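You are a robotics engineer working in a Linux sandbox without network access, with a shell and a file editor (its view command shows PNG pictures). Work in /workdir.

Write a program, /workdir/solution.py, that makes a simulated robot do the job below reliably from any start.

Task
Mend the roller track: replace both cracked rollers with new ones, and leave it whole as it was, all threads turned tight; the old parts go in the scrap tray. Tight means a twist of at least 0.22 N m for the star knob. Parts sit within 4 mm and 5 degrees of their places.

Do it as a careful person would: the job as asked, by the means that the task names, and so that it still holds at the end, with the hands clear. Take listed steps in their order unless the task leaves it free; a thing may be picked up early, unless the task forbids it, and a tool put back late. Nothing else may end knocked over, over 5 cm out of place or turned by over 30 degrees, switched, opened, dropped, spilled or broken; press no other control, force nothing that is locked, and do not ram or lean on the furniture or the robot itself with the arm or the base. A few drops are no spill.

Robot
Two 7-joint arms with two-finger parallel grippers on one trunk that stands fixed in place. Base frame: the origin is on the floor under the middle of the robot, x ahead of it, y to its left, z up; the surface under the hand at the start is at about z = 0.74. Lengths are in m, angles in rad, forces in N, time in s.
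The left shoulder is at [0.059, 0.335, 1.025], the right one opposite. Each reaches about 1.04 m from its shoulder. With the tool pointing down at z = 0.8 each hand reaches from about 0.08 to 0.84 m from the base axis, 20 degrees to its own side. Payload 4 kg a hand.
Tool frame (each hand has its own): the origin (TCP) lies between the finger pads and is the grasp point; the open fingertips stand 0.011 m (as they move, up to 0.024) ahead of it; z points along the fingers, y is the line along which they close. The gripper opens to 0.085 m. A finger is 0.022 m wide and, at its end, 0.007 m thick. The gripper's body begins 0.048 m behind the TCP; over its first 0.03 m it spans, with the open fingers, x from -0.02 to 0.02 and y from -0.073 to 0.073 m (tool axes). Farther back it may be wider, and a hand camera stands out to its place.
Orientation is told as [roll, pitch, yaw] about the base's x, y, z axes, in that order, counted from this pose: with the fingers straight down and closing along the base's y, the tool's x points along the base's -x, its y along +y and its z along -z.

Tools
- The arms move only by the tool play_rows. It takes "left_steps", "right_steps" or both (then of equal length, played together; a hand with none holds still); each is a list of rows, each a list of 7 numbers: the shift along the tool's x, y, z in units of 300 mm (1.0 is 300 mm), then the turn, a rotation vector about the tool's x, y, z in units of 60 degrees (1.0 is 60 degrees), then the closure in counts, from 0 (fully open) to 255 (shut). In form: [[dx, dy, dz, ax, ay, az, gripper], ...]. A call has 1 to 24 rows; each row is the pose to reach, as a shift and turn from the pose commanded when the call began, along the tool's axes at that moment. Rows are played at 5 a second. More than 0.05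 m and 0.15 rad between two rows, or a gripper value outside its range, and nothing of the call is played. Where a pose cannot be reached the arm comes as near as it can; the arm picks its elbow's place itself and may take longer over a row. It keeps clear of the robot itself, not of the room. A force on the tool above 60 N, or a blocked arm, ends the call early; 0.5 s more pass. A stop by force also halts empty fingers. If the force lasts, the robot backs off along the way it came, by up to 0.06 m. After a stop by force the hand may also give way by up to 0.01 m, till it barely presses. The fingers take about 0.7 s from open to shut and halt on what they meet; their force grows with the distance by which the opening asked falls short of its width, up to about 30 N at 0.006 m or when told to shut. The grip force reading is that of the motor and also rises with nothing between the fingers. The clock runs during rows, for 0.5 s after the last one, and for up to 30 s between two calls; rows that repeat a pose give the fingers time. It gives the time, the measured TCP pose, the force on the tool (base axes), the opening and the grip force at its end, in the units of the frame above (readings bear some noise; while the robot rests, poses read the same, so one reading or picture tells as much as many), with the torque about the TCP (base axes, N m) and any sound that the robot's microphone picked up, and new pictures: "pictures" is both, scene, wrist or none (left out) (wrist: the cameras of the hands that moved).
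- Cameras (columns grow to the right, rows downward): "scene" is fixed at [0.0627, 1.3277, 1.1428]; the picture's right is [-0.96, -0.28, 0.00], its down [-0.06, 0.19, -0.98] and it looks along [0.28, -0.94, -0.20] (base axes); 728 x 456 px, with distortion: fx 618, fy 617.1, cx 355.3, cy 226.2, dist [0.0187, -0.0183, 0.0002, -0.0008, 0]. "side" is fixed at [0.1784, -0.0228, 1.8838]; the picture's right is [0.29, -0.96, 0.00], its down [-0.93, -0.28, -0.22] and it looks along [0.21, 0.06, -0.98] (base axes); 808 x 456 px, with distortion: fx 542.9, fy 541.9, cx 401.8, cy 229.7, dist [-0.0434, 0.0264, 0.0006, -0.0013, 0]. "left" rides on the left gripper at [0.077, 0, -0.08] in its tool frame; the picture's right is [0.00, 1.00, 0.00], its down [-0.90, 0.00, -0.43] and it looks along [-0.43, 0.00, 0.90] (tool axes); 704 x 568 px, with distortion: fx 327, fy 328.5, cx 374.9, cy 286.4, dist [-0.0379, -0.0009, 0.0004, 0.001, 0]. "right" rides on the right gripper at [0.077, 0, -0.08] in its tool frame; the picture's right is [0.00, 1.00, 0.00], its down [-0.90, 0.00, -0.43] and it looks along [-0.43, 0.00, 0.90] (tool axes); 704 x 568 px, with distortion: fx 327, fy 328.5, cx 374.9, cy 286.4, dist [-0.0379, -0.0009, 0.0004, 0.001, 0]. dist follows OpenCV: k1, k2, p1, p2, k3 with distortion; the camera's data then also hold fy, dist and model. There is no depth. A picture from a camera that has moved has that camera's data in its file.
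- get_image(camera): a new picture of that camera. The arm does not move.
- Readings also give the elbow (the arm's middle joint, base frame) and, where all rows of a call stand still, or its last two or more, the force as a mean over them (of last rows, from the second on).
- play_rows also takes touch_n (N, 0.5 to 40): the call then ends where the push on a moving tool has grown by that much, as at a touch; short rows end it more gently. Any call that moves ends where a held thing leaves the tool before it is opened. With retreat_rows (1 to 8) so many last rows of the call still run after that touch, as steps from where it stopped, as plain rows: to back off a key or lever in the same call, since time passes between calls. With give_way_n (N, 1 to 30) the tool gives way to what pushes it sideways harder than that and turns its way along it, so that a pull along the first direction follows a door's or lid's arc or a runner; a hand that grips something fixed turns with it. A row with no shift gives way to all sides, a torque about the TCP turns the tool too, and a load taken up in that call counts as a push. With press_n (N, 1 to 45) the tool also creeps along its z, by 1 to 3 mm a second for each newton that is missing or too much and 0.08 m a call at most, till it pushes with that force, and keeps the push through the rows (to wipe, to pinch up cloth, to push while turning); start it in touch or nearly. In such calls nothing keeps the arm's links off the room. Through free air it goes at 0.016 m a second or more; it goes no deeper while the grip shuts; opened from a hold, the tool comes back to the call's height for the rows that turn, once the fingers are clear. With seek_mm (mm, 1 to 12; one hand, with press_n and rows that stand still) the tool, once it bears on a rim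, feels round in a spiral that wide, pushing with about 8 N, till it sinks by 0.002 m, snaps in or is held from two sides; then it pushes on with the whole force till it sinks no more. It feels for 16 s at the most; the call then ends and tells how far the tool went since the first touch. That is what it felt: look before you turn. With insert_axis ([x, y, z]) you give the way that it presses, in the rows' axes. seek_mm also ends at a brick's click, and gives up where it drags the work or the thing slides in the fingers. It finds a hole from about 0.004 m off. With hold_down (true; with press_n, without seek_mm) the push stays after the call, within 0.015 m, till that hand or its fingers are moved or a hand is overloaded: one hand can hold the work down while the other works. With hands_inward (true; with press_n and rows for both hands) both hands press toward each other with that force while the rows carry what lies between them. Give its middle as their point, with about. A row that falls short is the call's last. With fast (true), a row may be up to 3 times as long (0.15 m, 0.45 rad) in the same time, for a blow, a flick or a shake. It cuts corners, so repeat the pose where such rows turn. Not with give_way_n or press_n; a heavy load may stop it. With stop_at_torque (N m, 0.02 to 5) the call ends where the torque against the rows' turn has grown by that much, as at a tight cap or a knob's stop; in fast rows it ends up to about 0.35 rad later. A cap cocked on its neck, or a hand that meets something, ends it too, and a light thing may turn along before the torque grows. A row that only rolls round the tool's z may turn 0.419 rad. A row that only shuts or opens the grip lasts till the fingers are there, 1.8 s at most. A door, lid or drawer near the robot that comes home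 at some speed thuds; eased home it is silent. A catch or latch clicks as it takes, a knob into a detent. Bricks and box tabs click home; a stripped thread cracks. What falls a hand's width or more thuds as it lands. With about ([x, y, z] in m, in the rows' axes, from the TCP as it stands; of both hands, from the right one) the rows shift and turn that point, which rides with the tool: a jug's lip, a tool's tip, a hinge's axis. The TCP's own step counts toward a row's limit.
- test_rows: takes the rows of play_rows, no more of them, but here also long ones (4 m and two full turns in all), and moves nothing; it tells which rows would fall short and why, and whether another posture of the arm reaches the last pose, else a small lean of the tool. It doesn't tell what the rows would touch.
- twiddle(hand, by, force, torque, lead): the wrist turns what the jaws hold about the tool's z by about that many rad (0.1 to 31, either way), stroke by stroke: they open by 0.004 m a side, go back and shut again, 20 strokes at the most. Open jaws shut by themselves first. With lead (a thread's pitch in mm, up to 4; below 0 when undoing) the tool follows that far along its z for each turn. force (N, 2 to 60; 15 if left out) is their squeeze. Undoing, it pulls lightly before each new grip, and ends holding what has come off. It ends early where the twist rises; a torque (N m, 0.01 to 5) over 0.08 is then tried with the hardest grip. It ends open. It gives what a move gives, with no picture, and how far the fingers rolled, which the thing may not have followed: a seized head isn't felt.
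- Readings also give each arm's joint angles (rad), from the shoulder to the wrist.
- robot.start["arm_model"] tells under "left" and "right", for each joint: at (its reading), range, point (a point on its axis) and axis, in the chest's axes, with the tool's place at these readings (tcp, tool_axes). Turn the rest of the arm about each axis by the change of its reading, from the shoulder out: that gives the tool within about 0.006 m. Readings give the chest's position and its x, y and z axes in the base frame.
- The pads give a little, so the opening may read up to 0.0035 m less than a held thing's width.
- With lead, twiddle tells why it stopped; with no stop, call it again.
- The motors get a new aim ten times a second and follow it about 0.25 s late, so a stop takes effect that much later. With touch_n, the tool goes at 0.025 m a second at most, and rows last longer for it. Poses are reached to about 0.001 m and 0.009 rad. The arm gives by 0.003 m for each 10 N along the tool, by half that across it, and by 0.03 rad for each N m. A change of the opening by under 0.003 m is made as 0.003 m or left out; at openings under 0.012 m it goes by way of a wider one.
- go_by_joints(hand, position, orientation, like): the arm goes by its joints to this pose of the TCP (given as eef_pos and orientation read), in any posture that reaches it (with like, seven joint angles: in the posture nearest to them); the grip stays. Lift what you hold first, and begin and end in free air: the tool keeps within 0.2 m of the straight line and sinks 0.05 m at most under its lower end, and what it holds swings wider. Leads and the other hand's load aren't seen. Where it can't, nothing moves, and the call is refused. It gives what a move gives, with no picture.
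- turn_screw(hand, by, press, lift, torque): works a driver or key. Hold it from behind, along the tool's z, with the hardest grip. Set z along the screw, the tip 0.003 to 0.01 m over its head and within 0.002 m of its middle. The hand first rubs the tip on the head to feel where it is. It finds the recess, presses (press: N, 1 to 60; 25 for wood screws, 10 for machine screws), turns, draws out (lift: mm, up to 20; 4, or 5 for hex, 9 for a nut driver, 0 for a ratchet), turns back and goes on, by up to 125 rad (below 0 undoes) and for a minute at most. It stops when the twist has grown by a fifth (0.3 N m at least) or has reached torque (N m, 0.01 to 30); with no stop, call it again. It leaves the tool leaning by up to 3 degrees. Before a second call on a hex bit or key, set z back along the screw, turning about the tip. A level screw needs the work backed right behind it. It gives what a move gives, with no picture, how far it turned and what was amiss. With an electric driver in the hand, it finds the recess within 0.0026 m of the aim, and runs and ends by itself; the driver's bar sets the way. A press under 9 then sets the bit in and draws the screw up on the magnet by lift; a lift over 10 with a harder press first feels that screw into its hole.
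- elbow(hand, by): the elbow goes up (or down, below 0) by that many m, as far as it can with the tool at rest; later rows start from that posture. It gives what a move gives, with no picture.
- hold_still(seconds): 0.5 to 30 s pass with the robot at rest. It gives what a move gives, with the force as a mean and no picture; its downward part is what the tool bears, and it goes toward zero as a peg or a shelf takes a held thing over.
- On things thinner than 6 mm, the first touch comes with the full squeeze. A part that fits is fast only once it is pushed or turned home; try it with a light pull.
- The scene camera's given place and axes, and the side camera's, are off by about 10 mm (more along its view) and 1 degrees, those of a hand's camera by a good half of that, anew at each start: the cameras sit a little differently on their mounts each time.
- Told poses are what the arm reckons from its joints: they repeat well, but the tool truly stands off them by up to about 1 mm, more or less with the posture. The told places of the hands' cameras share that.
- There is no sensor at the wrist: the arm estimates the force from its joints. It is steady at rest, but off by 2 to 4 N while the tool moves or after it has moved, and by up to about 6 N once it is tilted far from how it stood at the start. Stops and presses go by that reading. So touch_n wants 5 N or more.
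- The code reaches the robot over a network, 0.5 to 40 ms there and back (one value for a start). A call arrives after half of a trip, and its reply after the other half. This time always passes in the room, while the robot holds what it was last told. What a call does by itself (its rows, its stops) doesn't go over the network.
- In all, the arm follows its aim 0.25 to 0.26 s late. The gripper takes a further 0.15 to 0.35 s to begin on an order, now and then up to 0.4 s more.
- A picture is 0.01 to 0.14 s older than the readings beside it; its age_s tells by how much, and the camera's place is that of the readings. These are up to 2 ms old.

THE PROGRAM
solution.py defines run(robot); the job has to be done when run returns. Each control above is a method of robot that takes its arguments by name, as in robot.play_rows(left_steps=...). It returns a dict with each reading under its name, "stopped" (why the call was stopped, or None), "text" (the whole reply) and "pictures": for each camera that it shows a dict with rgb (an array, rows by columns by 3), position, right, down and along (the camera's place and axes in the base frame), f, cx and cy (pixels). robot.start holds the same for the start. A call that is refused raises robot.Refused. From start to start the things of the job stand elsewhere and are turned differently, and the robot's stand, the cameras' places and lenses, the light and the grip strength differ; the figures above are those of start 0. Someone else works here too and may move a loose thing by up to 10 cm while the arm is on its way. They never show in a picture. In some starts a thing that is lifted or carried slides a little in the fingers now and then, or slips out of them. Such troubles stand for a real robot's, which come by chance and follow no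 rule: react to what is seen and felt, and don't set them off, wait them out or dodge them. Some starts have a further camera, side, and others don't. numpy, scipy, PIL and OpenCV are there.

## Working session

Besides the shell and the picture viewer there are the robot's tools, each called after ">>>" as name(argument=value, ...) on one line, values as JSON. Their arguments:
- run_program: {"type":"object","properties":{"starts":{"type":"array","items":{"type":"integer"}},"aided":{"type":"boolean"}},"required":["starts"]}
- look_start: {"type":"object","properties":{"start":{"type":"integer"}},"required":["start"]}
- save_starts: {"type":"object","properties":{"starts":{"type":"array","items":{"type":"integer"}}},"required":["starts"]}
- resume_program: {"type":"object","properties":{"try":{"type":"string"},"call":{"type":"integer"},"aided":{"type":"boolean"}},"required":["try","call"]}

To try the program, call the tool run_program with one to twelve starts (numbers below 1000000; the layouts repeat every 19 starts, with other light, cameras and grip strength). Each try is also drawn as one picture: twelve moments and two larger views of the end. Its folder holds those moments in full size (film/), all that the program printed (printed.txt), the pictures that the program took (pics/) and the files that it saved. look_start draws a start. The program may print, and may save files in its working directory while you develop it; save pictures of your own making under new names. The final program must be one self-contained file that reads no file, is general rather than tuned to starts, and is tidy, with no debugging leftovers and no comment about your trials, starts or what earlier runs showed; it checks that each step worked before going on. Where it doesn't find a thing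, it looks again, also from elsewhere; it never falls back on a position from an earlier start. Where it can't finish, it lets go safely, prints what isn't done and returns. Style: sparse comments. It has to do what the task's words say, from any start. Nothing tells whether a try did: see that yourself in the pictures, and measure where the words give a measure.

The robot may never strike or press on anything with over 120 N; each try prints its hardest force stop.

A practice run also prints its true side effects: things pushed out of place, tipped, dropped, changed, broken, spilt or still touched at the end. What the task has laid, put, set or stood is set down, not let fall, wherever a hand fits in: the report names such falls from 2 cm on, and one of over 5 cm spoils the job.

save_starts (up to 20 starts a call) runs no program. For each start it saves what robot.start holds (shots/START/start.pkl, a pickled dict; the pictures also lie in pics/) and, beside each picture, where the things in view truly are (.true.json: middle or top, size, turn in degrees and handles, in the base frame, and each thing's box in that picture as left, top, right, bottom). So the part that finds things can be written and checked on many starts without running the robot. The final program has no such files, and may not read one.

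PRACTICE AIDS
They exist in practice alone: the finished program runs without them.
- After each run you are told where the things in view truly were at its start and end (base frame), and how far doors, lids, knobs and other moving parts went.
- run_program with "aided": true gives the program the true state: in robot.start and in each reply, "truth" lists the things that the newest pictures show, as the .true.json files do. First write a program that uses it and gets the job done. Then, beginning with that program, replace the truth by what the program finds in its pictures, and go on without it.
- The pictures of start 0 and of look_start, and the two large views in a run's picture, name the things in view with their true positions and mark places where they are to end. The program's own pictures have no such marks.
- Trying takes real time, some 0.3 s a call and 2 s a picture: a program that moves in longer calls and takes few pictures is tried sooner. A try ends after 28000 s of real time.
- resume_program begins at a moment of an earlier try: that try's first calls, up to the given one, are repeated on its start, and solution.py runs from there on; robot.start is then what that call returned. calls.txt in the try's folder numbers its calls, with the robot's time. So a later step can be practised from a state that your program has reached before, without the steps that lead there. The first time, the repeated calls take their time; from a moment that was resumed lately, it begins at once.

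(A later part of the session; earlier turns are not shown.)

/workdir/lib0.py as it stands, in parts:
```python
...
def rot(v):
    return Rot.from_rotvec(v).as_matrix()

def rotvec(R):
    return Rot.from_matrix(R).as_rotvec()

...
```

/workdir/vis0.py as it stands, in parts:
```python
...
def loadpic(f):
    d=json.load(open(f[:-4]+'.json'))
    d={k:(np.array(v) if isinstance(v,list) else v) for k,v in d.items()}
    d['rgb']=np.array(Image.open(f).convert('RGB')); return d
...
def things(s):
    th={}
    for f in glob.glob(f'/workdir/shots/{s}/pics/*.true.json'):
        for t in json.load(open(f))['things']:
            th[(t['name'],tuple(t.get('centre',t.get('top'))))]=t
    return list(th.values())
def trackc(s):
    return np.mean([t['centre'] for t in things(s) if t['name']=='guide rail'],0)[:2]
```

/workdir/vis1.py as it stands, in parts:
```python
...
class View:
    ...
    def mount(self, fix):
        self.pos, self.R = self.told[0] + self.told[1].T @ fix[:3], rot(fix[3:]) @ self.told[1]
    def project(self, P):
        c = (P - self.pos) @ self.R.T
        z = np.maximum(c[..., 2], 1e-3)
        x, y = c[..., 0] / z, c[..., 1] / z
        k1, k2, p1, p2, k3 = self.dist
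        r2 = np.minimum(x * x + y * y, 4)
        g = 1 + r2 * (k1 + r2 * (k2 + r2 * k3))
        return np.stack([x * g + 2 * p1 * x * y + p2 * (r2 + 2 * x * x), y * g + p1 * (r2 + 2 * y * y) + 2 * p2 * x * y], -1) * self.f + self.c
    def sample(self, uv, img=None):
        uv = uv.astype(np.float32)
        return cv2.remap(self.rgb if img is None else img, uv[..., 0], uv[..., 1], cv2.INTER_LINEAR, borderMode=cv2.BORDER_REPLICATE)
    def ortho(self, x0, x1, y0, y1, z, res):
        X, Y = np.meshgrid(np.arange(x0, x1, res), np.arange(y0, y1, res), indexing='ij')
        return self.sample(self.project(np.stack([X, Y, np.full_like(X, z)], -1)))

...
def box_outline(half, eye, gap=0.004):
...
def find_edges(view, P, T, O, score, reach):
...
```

>>> run_program(starts=[0,14,16,3], aided=true)

```text
start 0: the program ran to its end; ended at 78 s after 45 calls; force stops 0; side effects: none; picture: runs/008_start0/film.png
truly, at the start (base frame, m): roller middle [0.445, 0.11, 0.782], turned -90.0 degrees; roller middle [0.462, 0.444, 0.758], turned 135.0 degrees; roller middle [0.445, 0.006, 0.782], turned -90.0 degrees; roller middle [0.445, -0.046, 0.782], turned -90.0 degrees; roller middle [0.426, 0.294, 0.766], turned -115.0 degrees; roller middle [0.445, -0.15, 0.782], turned -90.0 degrees; guide rail middle [0.345, -0.02, 0.805], turned -90.0 degrees; guide rail middle [0.545, -0.02, 0.805], turned -90.0 degrees; star knob middle [0.345, -0.02, 0.832], turned -90.0 degrees; star knob middle [0.545, -0.02, 0.832], turned -90.0 degrees; cracked roller middle [0.445, 0.058, 0.782], turned -90.0 degrees; cracked roller middle [0.445, -0.098, 0.782], turned -90.0 degrees; track scrap top [0.445, -0.33, 0.744], turned -90.0 degrees; scrap tray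 middle [0.445, -0.33, 0.757], turned -90.0 degrees; roller cradle middle [0.44, 0.323, 0.756], turned -115.0 degrees
truly, at the end (base frame, m): roller middle [0.445, 0.11, 0.782], turned -90.0 degrees; roller middle [0.462, 0.444, 0.758], turned 135.0 degrees; roller middle [0.445, 0.006, 0.782], turned -90.0 degrees; roller middle [0.445, -0.046, 0.782], turned -90.0 degrees; roller middle [0.426, 0.294, 0.766], turned -115.0 degrees; roller middle [0.445, -0.15, 0.782], turned -90.0 degrees; guide rail middle [0.345, -0.02, 0.805], turned -90.0 degrees; guide rail middle [0.545, -0.02, 0.805], turned -90.0 degrees; star knob middle [0.345, -0.02, 0.832], turned -90.0 degrees; star knob middle [0.545, -0.02, 0.832], turned -90.0 degrees; cracked roller middle [0.445, 0.058, 0.782], turned -90.0 degrees; cracked roller middle [0.445, -0.098, 0.782], turned -90.0 degrees; track scrap top [0.445, -0.33, 0.744], turned -90.0 degrees; roller cradle middle [0.44, 0.323, 0.756], turned -115.0 degrees; scrap tray middle [0.445, -0.33, 0.757], turned -90.0 degrees
jump [-0.77  0.15 -0.5   1.61  0.07  1.4   0.26] 1.8010849345273527e-07 [-0.707  0.141 -0.422  1.609  0.059  1.4    0.279] [ 1.e-04  3.e-04 -1.e-04]
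jump [ 0.36  0.57 -0.5   1.32  0.27  1.32  2.28] 6.532413293069972e-07 [ 0.353  0.571 -0.52   1.323  0.281  1.318  2.272] [-0.0003  0.0006 -0.0004]
right cal 10.5 [ 0.354  0.574 -0.517  1.316  0.281  1.328  2.267] [ 0.     -0.0009 -0.0001]
right cal 13.6 [ 0.55   0.524 -0.148  1.567  0.087  1.052  0.85 ] [0.     0.0007 0.001 ]
right cal 16.7 [ 0.85   0.449  0.232  1.454 -0.106  1.253 -0.607] [ 0.0004  0.0001 -0.0004]
right cal 19.8 [ 1.047  0.609  0.567  1.496 -0.349  1.138 -1.986] [-0.0001 -0.0006 -0.0006]
right near 23.0 [ 0.991  0.412  0.176  1.871 -0.091  0.864 -0.771] [0.     0.0002 0.0011]
right near 26.1 [ 1.257  0.511  0.588  1.787 -0.346  0.951 -2.096] [ 0.0003 -0.0003 -0.0003]
right near 29.2 [ 0.67   0.717  0.154  1.311 -0.113  1.124 -0.497] [-0.0003  0.0006  0.    ]
right near 32.3 [ 0.853  0.813  0.529  1.196 -0.398  1.232 -1.909] [ 0.0003 -0.0001  0.0005]
right tray 35.5 [ 0.286  0.182  0.342  1.801 -0.063  1.169  0.079] [0.0006 0.0001 0.0007]
jump [ 0.45  0.63 -0.5   1.21  0.29  1.37  2.22] 5.586568413984416e-07 [ 0.431  0.637 -0.532  1.211  0.312  1.372  2.21 ] [ 0.00000000e+00 -2.00000000e-04 -1.11022302e-16]
left cal 44.0 [ 0.431  0.637 -0.531  1.211  0.311  1.372  2.201] [ 0.0001 -0.0001 -0.0002]
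left cal 47.1 [ 0.63   0.576 -0.129  1.477  0.087  1.093  0.792] [0.     0.0004 0.    ]
left cal 50.2 [ 0.89   0.506  0.22   1.356 -0.119  1.29  -0.665] [ 0.0006 -0.      0.0003]
left cal 53.3 [ 1.1    0.674  0.595  1.386 -0.382  1.199 -2.039] [-0.0004  0.0006  0.    ]
left near 56.5 [ 1.047  0.476  0.178  1.766 -0.098  0.908 -0.827] [ 0.0006 -0.0004 -0.0003]
left near 59.6 [ 0.703  0.482 -0.211  1.77   0.119  0.902  0.607] [ 0.      0.0002 -0.0001]
left near 62.7 [ 0.74   0.771  0.197  1.206 -0.152  1.18  -0.538] [ 0.0001 -0.      0.0001]
left near 65.8 [ 0.517  0.785 -0.162  1.183  0.129  1.178  0.888] [-0.0001  0.0002  0.    ]
left spare 69.0 [ 0.288  0.201  0.208  1.504 -0.04   1.438 -0.086] [-0.001   0.0004  0.001 ]
left spare 72.1 [ 0.065  0.255 -0.009  1.438  0.003  1.454  1.503] [ 0.0004 -0.0009 -0.0004]
left spare 77.9 [ 0.396  0.253  0.504  1.464 -0.126  1.454 -1.463] [-0.0004  0.      0.0002]

start 14: the program ran to its end; ended at 81 s after 45 calls; force stops 0; side effects: none; picture: runs/008_start14/film.png
truly, at the start (base frame, m): roller middle [0.395, 0.21, 0.782], turned -90.0 degrees; roller middle [0.262, 0.302, 0.755], turned -78.0 degrees; roller middle [0.395, 0.106, 0.782], turned -90.0 degrees; roller middle [0.395, 0.054, 0.782], turned -90.0 degrees; roller middle [0.32, 0.365, 0.766], turned -87.0 degrees; roller middle [0.395, -0.05, 0.782], turned -90.0 degrees; guide rail middle [0.295, 0.08, 0.805], turned -90.0 degrees; guide rail middle [0.495, 0.08, 0.805], turned -90.0 degrees; star knob middle [0.295, 0.08, 0.832], turned -90.0 degrees; star knob middle [0.495, 0.08, 0.832], turned -90.0 degrees; cracked roller middle [0.395, 0.158, 0.782], turned -90.0 degrees; cracked roller middle [0.395, 0.002, 0.782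], turned -90.0 degrees; track scrap top [0.395, -0.23, 0.744], turned -90.0 degrees; scrap tray middle [0.395, -0.23, 0.757], turned -90.0 degrees; roller cradle middle [0.318, 0.397, 0.756], turned -87.0 degrees; leaflet middle [0.685, 0.155, 0.873], turned -85.0 degrees
truly, at the end (base frame, m): roller middle [0.395, 0.21, 0.782], turned -90.0 degrees; roller middle [0.262, 0.302, 0.755], turned -78.0 degrees; roller middle [0.395, 0.106, 0.782], turned -90.0 degrees; roller middle [0.395, 0.054, 0.782], turned -90.0 degrees; roller middle [0.32, 0.365, 0.766], turned -87.0 degrees; roller middle [0.395, -0.05, 0.782], turned -90.0 degrees; guide rail middle [0.295, 0.08, 0.805], turned -90.0 degrees; guide rail middle [0.495, 0.08, 0.805], turned -90.0 degrees; star knob middle [0.295, 0.08, 0.832], turned -90.0 degrees; star knob middle [0.495, 0.08, 0.832], turned -90.0 degrees; cracked roller middle [0.395, 0.158, 0.782], turned -90.0 degrees; cracked roller middle [0.395, 0.002, 0.782], turned -90.0 degrees; track scrap top [0.395, -0.23, 0.744], turned -90.0 degrees; roller cradle middle [0.318, 0.397, 0.756], turned -87.0 degrees; scrap tray middle [0.395, -0.23, 0.757], turned -90.0 degrees
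jump [-0.77  0.15 -0.5   1.61  0.07  1.4   0.26] 1.8124279677067534e-07 [-0.689  0.141 -0.405  1.609  0.056  1.4    0.278] [ 4.e-04  1.e-04 -5.e-04]
jump [ 0.6   0.65 -0.5   1.18  0.3   1.38  2.07] 1.0626290856338705e-05 [ 0.585  0.654 -0.529  1.18   0.319  1.388  2.061] [ 1.e-04  0.e+00 -1.e-04]
right cal 11.3 [ 0.583  0.654 -0.531  1.183  0.319  1.384  2.063] [ 0.0001 -0.0001 -0.0002]
right cal 14.5 [ 0.773  0.593 -0.138  1.445  0.082  1.108  0.646] [-0.0004  0.0002  0.0002]
right cal 17.7 [ 1.044  0.527  0.22   1.319 -0.113  1.3   -0.826] [-0.0001 -0.0003  0.0006]
right cal 20.8 [ 1.229  0.703  0.59   1.333 -0.389  1.223 -2.187] [ 0.0004 -0.0001 -0.0008]
right near 24.0 [ 1.218  0.522  0.199  1.684 -0.122  0.951 -0.974] [-0.0008  0.0001  0.0001]
right near 27.1 [ 1.438  0.616  0.592  1.602 -0.382  1.037 -2.309] [ 0.0006 -0.0002  0.0003]
right near 30.3 [ 0.869  0.771  0.188  1.208 -0.147  1.175 -0.677] [-0.0003 -0.0002 -0.0006]
right near 33.5 [ 1.012  0.881  0.539  1.056 -0.424  1.311 -2.101] [0.0001 0.0006 0.0002]
right tray 36.6 [ 0.632  0.098  0.367  1.902 -0.038  1.143 -0.248] [ 0.0002 -0.0008 -0.0007]
jump [ 0.26  0.39 -0.5   1.59  0.2   1.21  2.34] 1.0197948664216386e-06 [ 0.244  0.393 -0.522  1.595  0.208  1.203  2.332] [ 1.e-04 -3.e-04 -1.e-04]
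left cal 46.7 [ 0.244  0.4   -0.522  1.585  0.206  1.218  2.335] [0.0001 0.0006 0.0002]
left cal 49.9 [ 0.466  0.379 -0.178  1.819  0.079  0.953  0.894] [ 0.     -0.0004 -0.0006]
left cal 53.0 [ 0.744  0.267  0.099  1.714 -0.03   1.157 -0.63 ] [-0.0003  0.0004  0.0008]
left cal 56.2 [ 0.986  0.435  0.436  1.756 -0.211  1.005 -2.039] [-0.0003  0.0001 -0.0005]
left near 59.4 [ 0.894  0.267  0.042  2.108 -0.009  0.764 -0.853] [ 0.0001  0.0006 -0.0004]
left near 62.5 [ 0.559  0.283 -0.262  2.101  0.106  0.771  0.689] [ 0.0002 -0.0001 -0.0004]
left near 65.8 [ 0.637  0.562  0.154  1.607 -0.103  0.979 -0.452] [ 0.0003 -0.0007  0.    ]
left near 69.0 [ 0.333  0.593 -0.237  1.573  0.159  0.995  0.953] [-0.0003  0.0002 -0.0005]
left spare 72.2 [-0.005  0.089  0.157  1.639 -0.012  1.414  0.164] [0.0009 0.0006 0.0001]
left spare 75.3 [-0.148  0.143  0.052  1.576 -0.009  1.422  1.775] [ 0.0001 -0.0002  0.0001]
left spare 81.2 [ 0.058  0.152  0.36   1.574 -0.052  1.424 -1.264] [-0.0004 -0.0007  0.    ]

start 16: the program ran to its end; ended at 82 s after 45 calls; force stops 0; side effects: none; picture: runs/008_start16/film.png
truly, at the start (base frame, m): roller middle [0.645, 0.16, 0.782], turned -90.0 degrees; roller middle [0.643, 0.333, 0.76], turned 8.0 degrees; roller middle [0.645, 0.056, 0.782], turned -90.0 degrees; roller middle [0.645, 0.004, 0.782], turned -90.0 degrees; roller middle [0.785, 0.238, 0.755], turned 179.0 degrees; roller middle [0.645, -0.1, 0.782], turned -90.0 degrees; guide rail middle [0.545, 0.03, 0.805], turned -90.0 degrees; guide rail middle [0.745, 0.03, 0.805], turned -90.0 degrees; star knob middle [0.545, 0.03, 0.832], turned -90.0 degrees; star knob middle [0.745, 0.03, 0.832], turned -90.0 degrees; cracked roller middle [0.645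, 0.108, 0.782], turned -90.0 degrees; cracked roller middle [0.645, -0.048, 0.782], turned -90.0 degrees; track scrap top [0.645, -0.28, 0.744], turned -90.0 degrees; roller cradle middle [0.615, 0.33, 0.756], turned -88.0 degrees; scrap tray middle [0.645, -0.28, 0.757], turned -90.0 degrees
truly, at the end (base frame, m): roller middle [0.645, 0.16, 0.782], turned -90.0 degrees; roller middle [0.643, 0.333, 0.76], turned 8.0 degrees; roller middle [0.645, 0.056, 0.782], turned -90.0 degrees; roller middle [0.645, 0.004, 0.782], turned -90.0 degrees; roller middle [0.785, 0.238, 0.755], turned 179.0 degrees; roller middle [0.645, -0.1, 0.782], turned -90.0 degrees; guide rail middle [0.545, 0.03, 0.805], turned -90.0 degrees; guide rail middle [0.745, 0.03, 0.805], turned -90.0 degrees; star knob middle [0.545, 0.03, 0.832], turned -90.0 degrees; star knob middle [0.745, 0.03, 0.832], turned -90.0 degrees; cracked roller middle [0.645, 0.108, 0.782], turned -90.0 degrees; cracked roller middle [0.645, -0.048, 0.782], turned -90.0 degrees; track scrap top [0.645, -0.28, 0.744], turned -90.0 degrees; roller cradle middle [0.615, 0.33, 0.756], turned -88.0 degrees; scrap tray middle [0.645, -0.28, 0.757], turned -90.0 degrees
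jump [-0.77  0.15 -0.5   1.61  0.07  1.4   0.26] 1.8291910297563163e-07 [-0.719  0.145 -0.442  1.607  0.065  1.405  0.274] [-1.e-04  1.e-04  4.e-04]
jump [ 0.37  0.87 -0.5   0.76  0.4   1.42  2.44] 1.4368215324189748e-06 [ 0.361  0.881 -0.525  0.749  0.419  1.426  2.433] [ 0.00016016 -0.00011291 -0.00058634]
right cal 10.8 [ 0.36   0.871 -0.525  0.768  0.421  1.408  2.428] [-0.0003  0.0004  0.0009]
right cal 14.1 [ 0.456  0.981 -0.227  0.693  0.194  1.443  0.967] [ 0.0002 -0.0009  0.    ]
right cal 17.2 [ 0.583  0.853  0.049  0.716 -0.038  1.497 -0.553] [-0.0001  0.0005 -0.0004]
right cal 20.4 [ 0.672  0.986  0.321  0.672 -0.271  1.429 -2.04 ] [0.0005 0.0006 0.0005]
right near 23.8 [ 0.648  0.782 -0.016  1.178  0.01   1.18  -0.661] [ 0.     -0.0007  0.0001]
right near 27.0 [ 0.819  0.864  0.356  1.042 -0.281  1.278 -2.07 ] [ 0.0001  0.     -0.0008]
right near 30.2 [ 0.506  1.052  0.035  0.646 -0.031  1.248 -0.485] [-0.0008 -0.0001 -0.0001]
right near 33.4 [ 0.599  1.04   0.3    0.689 -0.281  1.157 -1.972] [0.     0.0007 0.0001]
right tray 36.6 [ 0.066  0.654 -0.033  1.063  0.016  1.424 -0.091] [-0.0004 -0.0013 -0.0012]
jump [ 0.31  0.91 -0.5   0.67  0.4   1.55  2.53] 1.1227430739890742e-05 [ 0.312  0.918 -0.513  0.654  0.412  1.555  2.525] [-0.00013715 -0.00075186 -0.00021466]
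left cal 47.3 [ 0.311  0.916 -0.513  0.658  0.412  1.553  2.525] [0.0001 0.0004 0.0002]
left cal 50.5 [ 0.368  0.937 -0.227  0.782  0.187  1.429  1.045] [ 0.0007 -0.0001 -0.0004]
left cal 53.7 [ 0.504  0.878  0.061  0.653 -0.049  1.609 -0.471] [-0.0007  0.0001  0.0009]
left cal 56.9 [ 0.588  1.002  0.321  0.641 -0.269  1.529 -1.967] [ 0.0002  0.0008 -0.0009]
left near 60.1 [ 0.559  0.705 -0.026  1.33   0.023  1.105 -0.585] [ 0.0003 -0.0004  0.0001]
left near 63.3 [ 0.304  0.763 -0.415  1.29   0.307  1.152  0.827] [-0.0006 -0.0001  0.    ]
left near 66.5 [ 0.412  1.014 -0.035  0.719  0.033  1.25  -0.436] [ 0.0005 -0.0006  0.0004]
left near 69.7 [ 0.304  1.063 -0.298  0.639  0.274  1.3    1.091] [0.0001 0.0005 0.0002]
left spare 72.9 [-0.012  0.649 -0.016  0.82   0.007  1.627 -0.003] [-0.0008  0.0009 -0.0012]
left spare 76.1 [-0.124  0.759 -0.295  0.632  0.211  1.738  1.52 ] [ 0.0005 -0.0002  0.0002]
left spare 82.1 [ 0.024  0.721  0.264  0.688 -0.18   1.7   -1.426] [-0.0008 -0.0006  0.    ]

start 3: the program ran to its end; ended at 81 s after 45 calls; force stops 0; side effects: none; picture: runs/008_start3/film.png
truly, at the start (base frame, m): roller middle [0.545, 0.16, 0.782], turned -90.0 degrees; roller middle [0.613, 0.415, 0.755], turned 90.0 degrees; roller middle [0.545, 0.056, 0.782], turned -90.0 degrees; roller middle [0.545, 0.004, 0.782], turned -90.0 degrees; roller middle [0.691, 0.176, 0.755], turned -177.0 degrees; roller middle [0.545, -0.1, 0.782], turned -90.0 degrees; guide rail middle [0.445, 0.03, 0.805], turned -90.0 degrees; guide rail middle [0.645, 0.03, 0.805], turned -90.0 degrees; star knob middle [0.445, 0.03, 0.832], turned -90.0 degrees; star knob middle [0.645, 0.03, 0.832], turned -90.0 degrees; cracked roller middle [0.545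, 0.108, 0.782], turned -90.0 degrees; cracked roller middle [0.545, -0.048, 0.782], turned -90.0 degrees; track scrap top [0.545, -0.28, 0.744], turned -90.0 degrees; scrap tray middle [0.545, -0.28, 0.757], turned -90.0 degrees; roller cradle middle [0.545, 0.33, 0.756], turned -90.0 degrees; leaflet middle [0.858, -0.005, 0.873], turned -84.0 degrees
truly, at the end (base frame, m): roller middle [0.545, 0.16, 0.782], turned -90.0 degrees; roller middle [0.613, 0.415, 0.755], turned 90.0 degrees; roller middle [0.545, 0.056, 0.782], turned -90.0 degrees; roller middle [0.545, 0.004, 0.782], turned -90.0 degrees; roller middle [0.691, 0.176, 0.755], turned -177.0 degrees; roller middle [0.545, -0.1, 0.782], turned -90.0 degrees; guide rail middle [0.445, 0.03, 0.805], turned -90.0 degrees; guide rail middle [0.645, 0.03, 0.805], turned -90.0 degrees; star knob middle [0.445, 0.03, 0.832], turned -90.0 degrees; star knob middle [0.645, 0.03, 0.832], turned -90.0 degrees; cracked roller middle [0.545, 0.108, 0.782], turned -90.0 degrees; cracked roller middle [0.545, -0.048, 0.782], turned -90.0 degrees; track scrap top [0.545, -0.28, 0.744], turned -90.0 degrees; roller cradle middle [0.545, 0.33, 0.756], turned -90.0 degrees; scrap tray middle [0.545, -0.28, 0.757], turned -90.0 degrees
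jump [-0.77  0.15 -0.5   1.61  0.07  1.4   0.26] 1.8143628377487175e-07 [-0.733  0.145 -0.454  1.607  0.063  1.403  0.271] [-0.0001 -0.0002  0.0002]
jump [ 0.45  0.86 -0.5   0.77  0.37  1.57  2.35] 2.008612779680341e-05 [ 0.447  0.862 -0.504  0.771  0.372  1.574  2.351] [-0.0002  0.0002 -0.0002]
right cal 10.5 [ 0.45   0.862 -0.501  0.77   0.377  1.578  2.349] [-0.     -0.0005  0.0002]
right cal 13.7 [ 0.52   0.775 -0.187  1.103  0.133  1.271  0.88 ] [-0.0002  0.0007  0.0001]
right cal 16.8 [ 0.724  0.721  0.159  0.97  -0.11   1.463 -0.592] [ 0.0008 -0.0001 -0.0006]
right cal 20.0 [ 0.88   0.853  0.515  0.998 -0.386  1.37  -2.021] [ 0.0002 -0.0001  0.0002]
right near 23.2 [ 0.855  0.616  0.126  1.503 -0.079  1.026 -0.712] [ 0.0002 -0.0008  0.0007]
right near 26.3 [ 1.065  0.71   0.511  1.4   -0.365  1.126 -2.066] [-0.0005  0.0009 -0.0004]
right near 29.5 [ 0.604  1.023  0.136  0.677 -0.119  1.452 -0.518] [ 0.0003 -0.0004 -0.0011]
right near 32.7 [ 0.707  1.016  0.429  0.728 -0.379  1.37  -1.988] [ 0.0006 -0.      0.0006]
right tray 35.8 [ 0.19   0.407  0.127  1.475 -0.051  1.265 -0.061] [-0.0018 -0.0001  0.0011]
jump [ 0.32  0.76 -0.5   0.97  0.34  1.48  2.41] 1.4863027514432766e-05 [ 0.321  0.766 -0.51   0.967  0.347  1.482  2.407] [-0.0001 -0.0002 -0.0003]
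left cal 46.1 [ 0.321  0.766 -0.51   0.967  0.347  1.482  2.407] [-0.0002 -0.0003 -0.    ]
left cal 49.3 [ 0.435  0.7   -0.162  1.246  0.11   1.21   0.974] [-0.0002  0.0006  0.0006]
left cal 52.5 [ 0.674  0.616  0.195  1.164 -0.117  1.365 -0.49 ] [-0.0002 -0.0001  0.0006]
left cal 55.6 [ 0.85   0.78   0.557  1.171 -0.398  1.297 -1.89 ] [ 0.0003 -0.0003 -0.0014]
left near 58.8 [ 0.812  0.538  0.188  1.655 -0.113  0.96  -0.583] [-0.0002  0.0008  0.0006]
left near 62.0 [ 0.475  0.562 -0.232  1.63   0.152  0.965  0.812] [ 0.0003  0.0002 -0.0008]
left near 65.1 [ 0.55   0.922  0.164  0.89  -0.134  1.34  -0.421] [-0.0001 -0.0012  0.    ]
left near 68.3 [ 0.393  0.951 -0.141  0.836  0.117  1.358  1.073] [0.0006 0.0005 0.    ]
left spare 71.6 [ 0.12   0.438  0.206  1.173 -0.084  1.536  0.07 ] [-0.0011  0.0003  0.    ]
left spare 74.8 [-0.091  0.504 -0.089  1.068  0.042  1.573  1.581] [ 0.0002  0.0004 -0.0004]
left spare 80.8 [ 0.216  0.525  0.569  1.087 -0.279  1.599 -1.292] [-0.0003 -0.0006  0.0003]
```

```bash
cd /workdir; ls -d runs/*; for d in $(ls -d runs/* | tail -3 | head -2); do cut -c1-200 $d/printed.txt; ls $d; done
```

```text
runs/002_start0
runs/003_start0
runs/004_start0
runs/005_start0
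runs/006_start0
runs/007_start0
runs/008_start0
runs/008_start14
runs/008_start16
runs/008_start3
jump [-0.77  0.15 -0.5   1.61  0.07  1.4   0.26] 1.8124279677067534e-07 [-0.689  0.141 -0.405  1.609  0.056  1.4    0.278] [ 4.e-04  1.e-04 -5.e-04]
jump [ 0.6   0.65 -0.5   1.18  0.3   1.38  2.07] 1.0626290856338705e-05 [ 0.585  0.654 -0.529  1.18   0.319  1.388  2.061] [ 1.e-04  0.e+00 -1.e-04]
right cal 11.3 [ 0.583  0.654 -0.531  1.183  0.319  1.384  2.063] [ 0.0001 -0.0001 -0.0002]
right cal 14.5 [ 0.773  0.593 -0.138  1.445  0.082  1.108  0.646] [-0.0004  0.0002  0.0002]
right cal 17.7 [ 1.044  0.527  0.22   1.319 -0.113  1.3   -0.826] [-0.0001 -0.0003  0.0006]
right cal 20.8 [ 1.229  0.703  0.59   1.333 -0.389  1.223 -2.187] [ 0.0004 -0.0001 -0.0008]
right near 24.0 [ 1.218  0.522  0.199  1.684 -0.122  0.951 -0.974] [-0.0008  0.0001  0.0001]
right near 27.1 [ 1.438  0.616  0.592  1.602 -0.382  1.037 -2.309] [ 0.0006 -0.0002  0.0003]
right near 30.3 [ 0.869  0.771  0.188  1.208 -0.147  1.175 -0.677] [-0.0003 -0.0002 -0.0006]
right near 33.5 [ 1.012  0.881  0.539  1.056 -0.424  1.311 -2.101] [0.0001 0.0006 0.0002]
right tray 36.6 [ 0.632  0.098  0.367  1.902 -0.038  1.143 -0.248] [ 0.0002 -0.0008 -0.0007]
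jump [ 0.26  0.39 -0.5   1.59  0.2   1.21  2.34] 1.0197948664216386e-06 [ 0.244  0.393 -0.522  1.595  0.208  1.203  2.332] [ 1.e-04 -3.e-04 -1.e-04]
left cal 46.7 [ 0.244  0.4   -0.522  1.585  0.206  1.218  2.335] [0.0001 0.0006 0.0002]
left cal 49.9 [ 0.466  0.379 -0.178  1.819  0.079  0.953  0.894] [ 0.     -0.0004 -0.0006]
left cal 53.0 [ 0.744  0.267  0.099  1.714 -0.03   1.157 -0.63 ] [-0.0003  0.0004  0.0008]
left cal 56.2 [ 0.986  0.435  0.436  1.756 -0.211  1.005 -2.039] [-0.0003  0.0001 -0.0005]
left near 59.4 [ 0.894  0.267  0.042  2.108 -0.009  0.764 -0.853] [ 0.0001  0.0006 -0.0004]
left near 62.5 [ 0.559  0.283 -0.262  2.101  0.106  0.771  0.689] [ 0.0002 -0.0001 -0.0004]
left near 65.8 [ 0.637  0.562  0.154  1.607 -0.103  0.979 -0.452] [ 0.0003 -0.0007  0.    ]
left near 69.0 [ 0.333  0.593 -0.237  1.573  0.159  0.995  0.953] [-0.0003  0.0002 -0.0005]
left spare 72.2 [-0.005  0.089  0.157  1.639 -0.012  1.414  0.164] [0.0009 0.0006 0.0001]
left spare 75.3 [-0.148  0.143  0.052  1.576 -0.009  1.422  1.775] [ 0.0001 -0.0002  0.0001]
left spare 81.2 [ 0.058  0.152  0.36   1.574 -0.052  1.424 -1.264] [-0.0004 -0.0007  0.    ]
calls.txt
film
film.png
log.pkl
pics
printed.txt
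solution.py
jump [-0.77  0.15 -0.5   1.61  0.07  1.4   0.26] 1.8291910297563163e-07 [-0.719  0.145 -0.442  1.607  0.065  1.405  0.274] [-1.e-04  1.e-04  4.e-04]
jump [ 0.37  0.87 -0.5   0.76  0.4   1.42  2.44] 1.4368215324189748e-06 [ 0.361  0.881 -0.525  0.749  0.419  1.426  2.433] [ 0.00016016 -0.00011291 -0.00058634]
right cal 10.8 [ 0.36   0.871 -0.525  0.768  0.421  1.408  2.428] [-0.0003  0.0004  0.0009]
right cal 14.1 [ 0.456  0.981 -0.227  0.693  0.194  1.443  0.967] [ 0.0002 -0.0009  0.    ]
right cal 17.2 [ 0.583  0.853  0.049  0.716 -0.038  1.497 -0.553] [-0.0001  0.0005 -0.0004]
right cal 20.4 [ 0.672  0.986  0.321  0.672 -0.271  1.429 -2.04 ] [0.0005 0.0006 0.0005]
right near 23.8 [ 0.648  0.782 -0.016  1.178  0.01   1.18  -0.661] [ 0.     -0.0007  0.0001]
right near 27.0 [ 0.819  0.864  0.356  1.042 -0.281  1.278 -2.07 ] [ 0.0001  0.     -0.0008]
right near 30.2 [ 0.506  1.052  0.035  0.646 -0.031  1.248 -0.485] [-0.0008 -0.0001 -0.0001]
right near 33.4 [ 0.599  1.04   0.3    0.689 -0.281  1.157 -1.972] [0.     0.0007 0.0001]
right tray 36.6 [ 0.066  0.654 -0.033  1.063  0.016  1.424 -0.091] [-0.0004 -0.0013 -0.0012]
jump [ 0.31  0.91 -0.5   0.67  0.4   1.55  2.53] 1.1227430739890742e-05 [ 0.312  0.918 -0.513  0.654  0.412  1.555  2.525] [-0.00013715 -0.00075186 -0.00021466]
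left cal 47.3 [ 0.311  0.916 -0.513  0.658  0.412  1.553  2.525] [0.0001 0.0004 0.0002]
left cal 50.5 [ 0.368  0.937 -0.227  0.782  0.187  1.429  1.045] [ 0.0007 -0.0001 -0.0004]
left cal 53.7 [ 0.504  0.878  0.061  0.653 -0.049  1.609 -0.471] [-0.0007  0.0001  0.0009]
left cal 56.9 [ 0.588  1.002  0.321  0.641 -0.269  1.529 -1.967] [ 0.0002  0.0008 -0.0009]
left near 60.1 [ 0.559  0.705 -0.026  1.33   0.023  1.105 -0.585] [ 0.0003 -0.0004  0.0001]
left near 63.3 [ 0.304  0.763 -0.415  1.29   0.307  1.152  0.827] [-0.0006 -0.0001  0.    ]
left near 66.5 [ 0.412  1.014 -0.035  0.719  0.033  1.25  -0.436] [ 0.0005 -0.0006  0.0004]
left near 69.7 [ 0.304  1.063 -0.298  0.639  0.274  1.3    1.091] [0.0001 0.0005 0.0002]
left spare 72.9 [-0.012  0.649 -0.016  0.82   0.007  1.627 -0.003] [-0.0008  0.0009 -0.0012]
left spare 76.1 [-0.124  0.759 -0.295  0.632  0.211  1.738  1.52 ] [ 0.0005 -0.0002  0.0002]
left spare 82.1 [ 0.024  0.721  0.264  0.688 -0.18   1.7   -1.426] [-0.0008 -0.0006  0.    ]
calls.txt
film
film.png
log.pkl
pics
printed.txt
solution.py
```

```bash
cd /workdir; cat > t2.py <<'E'
from vis1 import *
import sys
half = np.array([0.0105, 0.16, 0.013])
CAM = Rot.from_matrix(np.array([[0,1,0],[-0.9025,0,-0.4307],[-0.4307,0,0.9025]])).as_matrix()
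def place(x, P, side):
    return (P + [side * 0.1, 0, 0]) @ rot(x[9] * Z).T + x[6:9]
def ba(V, c):
    x = np.r_[np.zeros(6), c, 0]
    for reach in (20, 10, 5, 3):
        obs = []
        for v in V:
            v.mount(x[:6])
            for side in (-1, 1):
                P, T, O = box_outline(half, v.pos - x[6:9] - [side * 0.1, 0, 0])
                ok, q, n = find_edges(v, place(x, P, side), T, O, blue, reach)
                if reach < 6: ok &= P[:, 2] > -0.0129
                obs.append((v, side, P[ok], q[ok], n[ok]))
        def res(x, only=None):
            out = []
            for v in V: v.mount(x[:6])
            for v, side, P, q, n in obs:
                if only is None or v is only: out.append(((v.project(place(x, P, side)) - q) * n).sum(1))
            return np.concatenate(out)
        x = least_squares(res, x, loss='cauchy', f_scale=max(0.5, reach / 5), x_scale=1e-3).x
    per = []
    for v in V:
        d = least_squares(lambda d: res(np.r_[x[:6], x[6:] + d], v), np.zeros(4), loss='cauchy', f_scale=0.5, x_scale=1e-3).x
        per.append(((x[6:] + d - np.r_[c, 0]) * 1000).round(1))
    return x, np.median(np.abs(res(x))), np.array(per)
np.set_printoptions(suppress=True, linewidth=200)
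for s in (0, 3, 14, 16):
    c, log = pickle.load(open(f'runs/008_start{s}/log.pkl', 'rb'))
    for side in ('right', 'left'):
        rec = [l for l in log if l[0] == side and l[1] in ('cal', 'near')]
        off = np.array([l[4].T @ (l[2]['position'] - l[3]) for l in rec]) * 1000
        print(s, side, 'cam in tool', off.mean(0).round(2), off.std(0).round(2))
        for mode in ('cam', 'tcp'):
            V = [View(l[2]) for l in rec]
            if mode == 'tcp':
                for v, l in zip(V, rec): v.told = l[3] + l[4] @ [0.077, 0, -0.08], CAM @ l[4].T
            x, m, per = ba(V, c)
            print('  ', mode, (x[:6] * 1000).round(1), ((x[6:] - np.r_[c, 0]) * 1000).round(2), m.round(2), per.std(0).round(2))
            if mode == 'cam':
                np.save(f'fix{s}{side}.npy', x[:6])
                x, m, per = ba(V[:4], c)
                print('   cam4', (x[:6] * 1000).round(1), ((x[6:] - np.r_[c, 0]) * 1000).round(2), m.round(2), per.std(0).round(2))
E
time python3 t2.py
```

```text
0 right cam in tool [ 76.89   0.2  -80.21] [0.63 0.58 0.08]
   cam [-7.6 -0.2 16.6  8.1 -2.9  0.8] [-0.94 -0.21 -4.18  0.86] 0.17 [0.09 0.16 0.26 0.56]
   cam4 [ -6.9   0.5  14.8   8.    4.6 -15.6] [ -0.94  -0.18  -2.36 -17.1 ] 0.13 [0.04 0.19 0.12 0.59]
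   tcp [ -7.5  16.9 -18.8   6.5  -2.7   1.5] [-0.48  0.52 34.91  2.81] 0.24 [0.14 0.18 0.19 0.88]
0 left cam in tool [ 77.07  -0.04 -79.49] [0.15 0.2  0.13]
   cam [ 1.8  1.8 -6.1  4.7 -9.2 -2.3] [ 0.13 -0.35  4.29  0.23] 0.16 [0.11 0.1  0.11 0.5 ]
   cam4 [  6.   -6.2  11.2   5.3  20.9 -64.6] [  0.16  -0.38 -14.74 -68.7 ] 0.09 [0.   0.07 0.04 0.28]
   tcp [  2.1 -10.6  20.3   3.1  -7.7  -3.9] [ -0.25   0.11 -24.53  -0.92] 0.18 [0.11 0.23 0.14 0.8 ]
3 right cam in tool [ 76.76   0.33 -80.23] [0.62 0.56 0.13]
   cam [-5.   0.7 -5.6  2.3 -1.8  9.8] [-0.92  0.1  -3.16  1.69] 0.25 [0.12 0.87 0.89 0.68]
   cam4 [-4.5 -2.5 -0.9  4.9  2.8  0.4] [-0.96  0.09 -8.97 -8.57] 0.13 [0.04 0.15 0.11 0.18]
   tcp [-5.2 -0.1 -5.1  3.7 -1.9  8.7] [ 0.21 -0.03 -4.13  0.39] 0.2 [0.09 0.96 0.79 0.75]
3 left cam in tool [ 77.01  -0.04 -79.38] [0.29 0.22 0.16]
   cam [ -1.7  17.9 -36.4 -10.7   0.8   4.3] [-0.08  0.61 27.43  0.75] 0.22 [0.13 1.18 0.93 0.94]
   cam4 [ -6.9  10.5 -20.7  -9.3 -39.5  92.2] [-0.15  0.55 10.09 97.07] 0.14 [0.04 0.08 0.19 0.69]
   tcp [-1.6  4.5 -9.  -9.6  1.2  4.2] [-0.02  0.26 -2.33  0.03] 0.13 [0.03 1.05 0.83 0.71]
14 right cam in tool [ 77.1    0.09 -80.05] [0.45 0.56 0.12]
   cam [-3.8 -5.9 17.6 -3.2 -4.1 10. ] [  0.64  -1.24 -12.96   2.3 ] 0.15 [0.05 0.23 0.11 0.28]
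   cam4 [  1.9 -11.2  28.8  -3.6  40.  -83.5] [   0.62   -1.17  -25.38 -101.07] 0.13 [0.   0.15 0.13 0.26]
   tcp [ -3.5  12.2 -19.4  -4.7  -2.    6.4] [-0.03 -0.15 28.15 -0.77] 0.21 [0.09 0.18 0.12 0.93]
14 left cam in tool [ 76.95  -0.06 -79.52] [0.29 0.26 0.18]
   cam [ -0.3   5.2 -30.2   2.4   7.6   6.9] [ 0.22 -0.04 22.16  0.12] 0.15 [0.08 0.3  0.12 0.31]
   cam4 [  3.    2.4 -23.4   1.2  29.9 -41.5] [  0.23   0.05  14.77 -53.28] 0.16 [0.08 0.12 0.13 0.47]
   tcp [ -0.1   3.8 -25.8   0.4   8.4   4.4] [-0.27  0.04 18.04 -1.5 ] 0.18 [0.11 0.19 0.28 0.79]
16 right cam in tool [ 77.34  -0.09 -80.16] [0.65 0.73 0.19]
   cam [ 2.5 -0.4  2.8 -1.9  9.5 -3.3] [ 0.87 -0.48 -0.29  1.26] 0.12 [0.04 0.17 0.08 0.39]
   cam4 [ 2.6 -0.5  2.2 -0.7 10.9 -6.6] [ 0.8  -0.46  0.25 -2.25] 0.12 [0.04 0.12 0.05 0.48]
   tcp [ 2.5 -0.5  2.8 -1.8  9.4 -1.3] [ 0.11  0.1  -0.43  3.06] 0.16 [0.1  0.24 0.15 0.9 ]
16 left cam in tool [ 76.83  -0.14 -79.15] [0.27 0.26 0.16]
   cam [ -1.4   0.4 -12.9  13.5   5.3  13.7] [ 0.05  0.26 -2.09 -0.1 ] 0.21 [0.05 0.3  0.29 0.61]
   cam4 [  0.2   0.6 -13.1  13.2  16.3  -8.8] [  0.05   0.29  -1.96 -25.11] 0.16 [0.05 0.34 0.14 0.45]
   tcp [ -1.8   0.5 -12.8  12.6   4.2  14.2] [ 0.14  0.08 -1.34  0.57] 0.2 [0.07 0.18 0.27 0.74]
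real	0m11.627s
user	0m18.878s
sys	0m0.249s
```

```bash
cd /workdir; cat > t3.py <<'E'
from vis1 import *
np.set_printoptions(suppress=True, linewidth=200)
CAM = Rot.from_matrix(np.array([[0,1,0],[-0.9025,0,-0.4307],[-0.4307,0,0.9025]])).as_matrix()
ims=[]
for s in (0, 3, 14, 16):
    c, log = pickle.load(open(f'runs/008_start{s}/log.pkl', 'rb'))
    for side in ('right', 'left'):
        rec = [l for l in log if l[0] == side]
        d = np.array([rotvec((View(l[2]).told[1].T @ CAM) @ l[4].T) for l in rec]) * 1000
        dt = np.array([rotvec(l[4].T @ (View(l[2]).told[1].T @ CAM)) for l in rec]) * 1000
        o = np.array([l[2]['position'] - l[3] - l[4] @ [0.077, 0, -0.08] for l in rec]) * 1000
        print(s, side, 'rot base', d.mean(0).round(1), d.std(0).round(1), 'tool', dt.mean(0).round(1), dt.std(0).round(1), 'pos base', o.mean(0).round(2), o.std(0).round(2))
    ims.append(np.hstack([cv2.resize(l[2]['rgb'][:480], None, fx=.66, fy=.66, interpolation=cv2.INTER_AREA) for l in log if l[1]=='spare']))
Image.fromarray(np.vstack(ims)).save('pics/t.png')
E
python3 t3.py
```

```text
0 right rot base [-0.6 -0.6 -1.1] [0.6 0.8 0.5] tool [-0.2  1.   1.1] [0.3 0.9 0.5] pos base [-0.67 -0.56  0.2 ] [0.09 0.21 0.08]
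0 left rot base [-1.1 -0.6 -0.9] [0.7 0.6 0.5] tool [-0.1  0.7  0.9] [1.1 0.8 0.4] pos base [ 0.21 -0.13 -0.55] [0.11 0.13 0.16]
3 right rot base [1.7 0.6 0. ] [0.6 0.8 0.8] tool [ 0.6 -0.   0. ] [1.5 1.3 0.9] pos base [-0.84 -0.32  0.21] [0.14 0.17 0.13]
3 left rot base [1.5 0.7 0.6] [0.5 0.8 0.5] tool [ 0.2  0.2 -0.6] [1.5 1.2 0.5] pos base [ 0.16 -0.23 -0.59] [0.17 0.19 0.15]
14 right rot base [-1.5 -1.5 -0.9] [0.7 0.5 0.8] tool [-0.2  0.9  0.9] [1.6 1.3 0.8] pos base [ 0.3  -0.58  0.06] [0.22 0.24 0.11]
14 left rot base [-1.2 -1.1 -1. ] [0.5 0.7 0.7] tool [-0.   0.8  1. ] [1.1 1.2 0.7] pos base [ 0.22  0.16 -0.49] [0.23 0.17 0.19]
16 right rot base [-0.4  0.6  0.1] [0.6 0.7 0.7] tool [-0.3  0.1 -0.1] [0.8 0.8 0.7] pos base [ 0.85 -0.54  0.19] [0.07 0.08 0.18]
16 left rot base [-0.1  0.5  0.3] [0.7 0.6 0.5] tool [ 0.1  0.1 -0.3] [0.8 0.7 0.5] pos base [ 0.1   0.3  -0.82] [0.14 0.21 0.14]
```

View /workdir/pics/t.png

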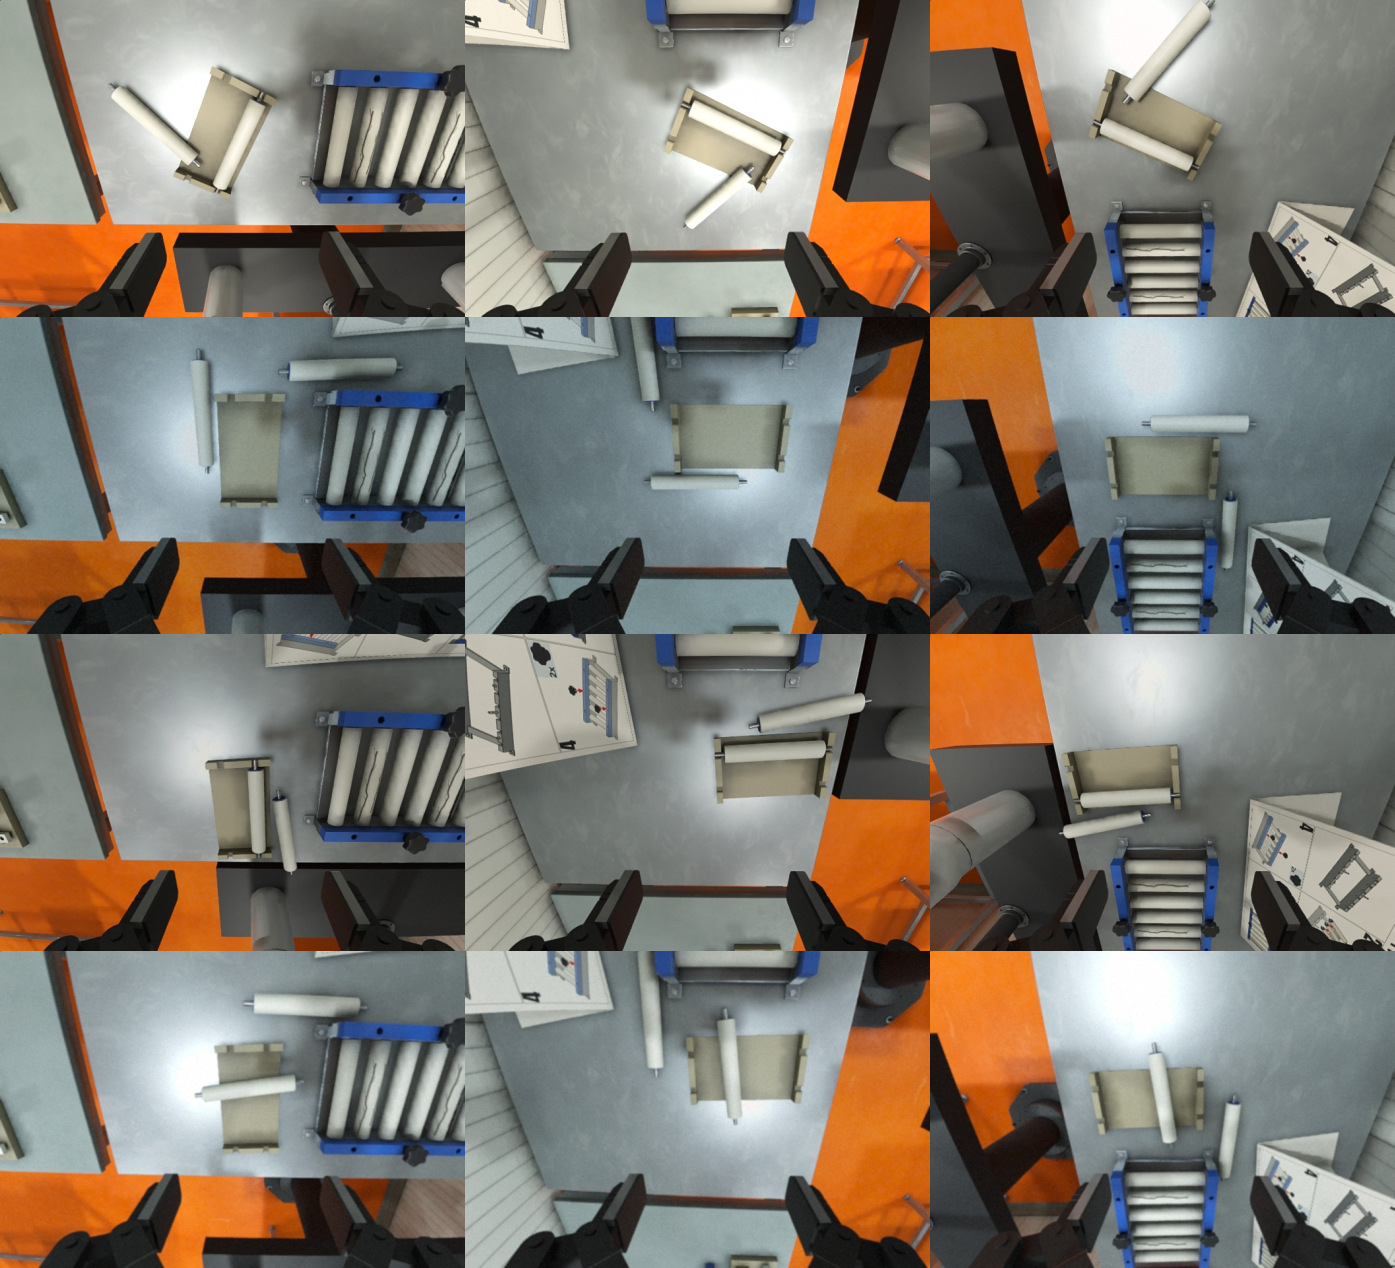

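```bash
cd /workdir; cat > t4.py <<'E'
from vis1 import *
np.set_printoptions(suppress=True, linewidth=200, precision=2)
ims=[]
def lg(c): return np.log(c+8)
for s in range(19):
    v=View(loadpic(f'shots/{s}/pics/000_left.png')); c=trackc(s)
    o=v.ortho(c[0]-.2,c[0]+.2,c[1]+.2,c[1]+.6,0.74,0.004).reshape(-1,3)
    tab=np.median(lg(o)-lg(o).mean(1,keepdims=True),0)
    L=lg(cv2.GaussianBlur(v.rgb,(0,0),1.0))-tab
    Y=(L[...,0]+L[...,1])/2-L[...,2]
    out=[]
    for t in things(s):
        if t['name']=='roller' and t['centre'][2]<0.775:
            a=np.radians(t['yaw']+90); P=np.array(t['centre'])+np.linspace(-.06,.06,30)[:,None]*[np.cos(a),np.sin(a),0]
            uv=v.project(P)[None]
            out.append(('R',np.median(v.sample(uv,Y)).round(2).item(),np.median(v.sample(uv),1)[0].astype(int).tolist()))
        if t['name']=='roller cradle':
            a=np.radians(t['yaw']+90); P=np.array([*t['centre'][:2],.745])+np.linspace(-.06,.06,30)[:,None]*[np.cos(a),np.sin(a),0]
            uv=v.project(P)[None]
            out.append(('C',np.median(v.sample(uv,Y)).round(2).item(),np.median(v.sample(uv),1)[0].astype(int).tolist()))
    print(s,tab,np.median(o,0).astype(int),[(a,round(b,2),c) for a,b,c in sorted(out)])
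    if s in (0,2,3,6,8,11,13,15,17,18,10,5): ims.append(np.clip((Y[:380,234:]+.1)*600,0,255).astype(np.uint8))
Image.fromarray(np.vstack([np.hstack(ims[i:i+3]) for i in range(0,12,3)])).resize((1057,1140)).save('pics/t.png')
E
python3 t4.py
```

```text
0 [ 0.01  0.02 -0.02] [143 143 133] [('C', 0.2, [152, 144, 115]), ('R', 0.04, [220, 216, 201]), ('R', 0.04, [220, 217, 203])]
1 [-0.07  0.03  0.05] [152 167 166] [('C', 0.16, [161, 168, 150]), ('R', 0.06, [214, 225, 220]), ('R', 0.06, [217, 229, 225])]
2 [-0.09  0.02  0.07] [188 208 224] [('C', 0.13, [189, 203, 192]), ('R', 0.08, [241, 254, 255]), ('R', 0.09, [247, 255, 255])]
3 [-0.09  0.03  0.07] [116 130 129] [('C', 0.19, [135, 143, 125]), ('R', -0.28, [98, 125, 163]), ('R', 0.07, [161, 175, 173])]
4 [-0.05  0.02  0.03] [121 126 122] [('C', 0.23, [130, 128, 107]), ('R', 0.07, [182, 186, 180]), ('R', 0.08, [176, 180, 173])]
5 [-0.08  0.02  0.06] [127 138 140] [('C', 0.19, [138, 142, 126]), ('R', 0.06, [187, 198, 198]), ('R', 0.07, [193, 204, 203])]
6 [-0.06  0.03  0.03] [143 153 147] [('C', 0.21, [152, 154, 128]), ('R', 0.06, [207, 216, 208]), ('R', 0.06, [217, 227, 220])]
7 [-0.03  0.01  0.03] [158 162 162] [('C', 0.17, [158, 154, 134]), ('R', 0.07, [223, 224, 216]), ('R', 0.07, [243, 243, 235])]
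8 [-0.06  0.03  0.03] [155 164 159] [('C', 0.2, [160, 161, 137]), ('R', 0.07, [218, 227, 218]), ('R', 0.08, [185, 194, 183])]
9 [-0.08  0.02  0.06] [141 153 158] [('C', 0.16, [148, 152, 137]), ('R', 0.07, [153, 163, 162]), ('R', 0.08, [204, 215, 213])]
10 [-0.03  0.02  0.01] [142 150 146] [('C', 0.18, [150, 147, 124]), ('R', 0.05, [206, 208, 200]), ('R', 0.05, [210, 212, 204])]
11 [-0.1   0.02  0.09] [135 151 159] [('C', 0.18, [140, 150, 137]), ('R', 0.07, [173, 189, 190]), ('R', 0.07, [178, 194, 198])]
12 [-0.04  0.02  0.02] [159 169 165] [('C', 0.2, [162, 161, 134]), ('R', 0.07, [239, 242, 231]), ('R', 0.07, [241, 243, 231])]
13 [-0.04  0.03  0.01] [153 166 158] [('C', 0.16, [160, 163, 139]), ('R', 0.05, [207, 215, 203]), ('R', 0.05, [210, 218, 207])]
14 [-0.02  0.02  0.  ] [155 156 145] [('C', 0.21, [136, 130, 106]), ('R', -0.03, [105, 111, 111]), ('R', 0.08, [185, 186, 171])]
15 [-0.05  0.02  0.03] [134 143 142] [('C', 0.18, [151, 149, 130]), ('R', 0.07, [213, 216, 210]), ('R', 0.07, [214, 217, 211])]
16 [-0.05  0.02  0.03] [141 153 154] [('C', 0.19, [179, 179, 154]), ('R', 0.06, [222, 230, 222]), ('R', 0.06, [239, 246, 240])]
17 [-0.07  0.03  0.04] [179 195 198] [('C', 0.19, [178, 185, 160]), ('R', 0.04, [224, 244, 242]), ('R', 0.07, [198, 215, 207])]
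18 [-0.1   0.02  0.07] [185 205 216] [('C', 0.18, [173, 183, 165]), ('R', 0.07, [217, 238, 235]), ('R', 0.08, [241, 254, 254])]
```

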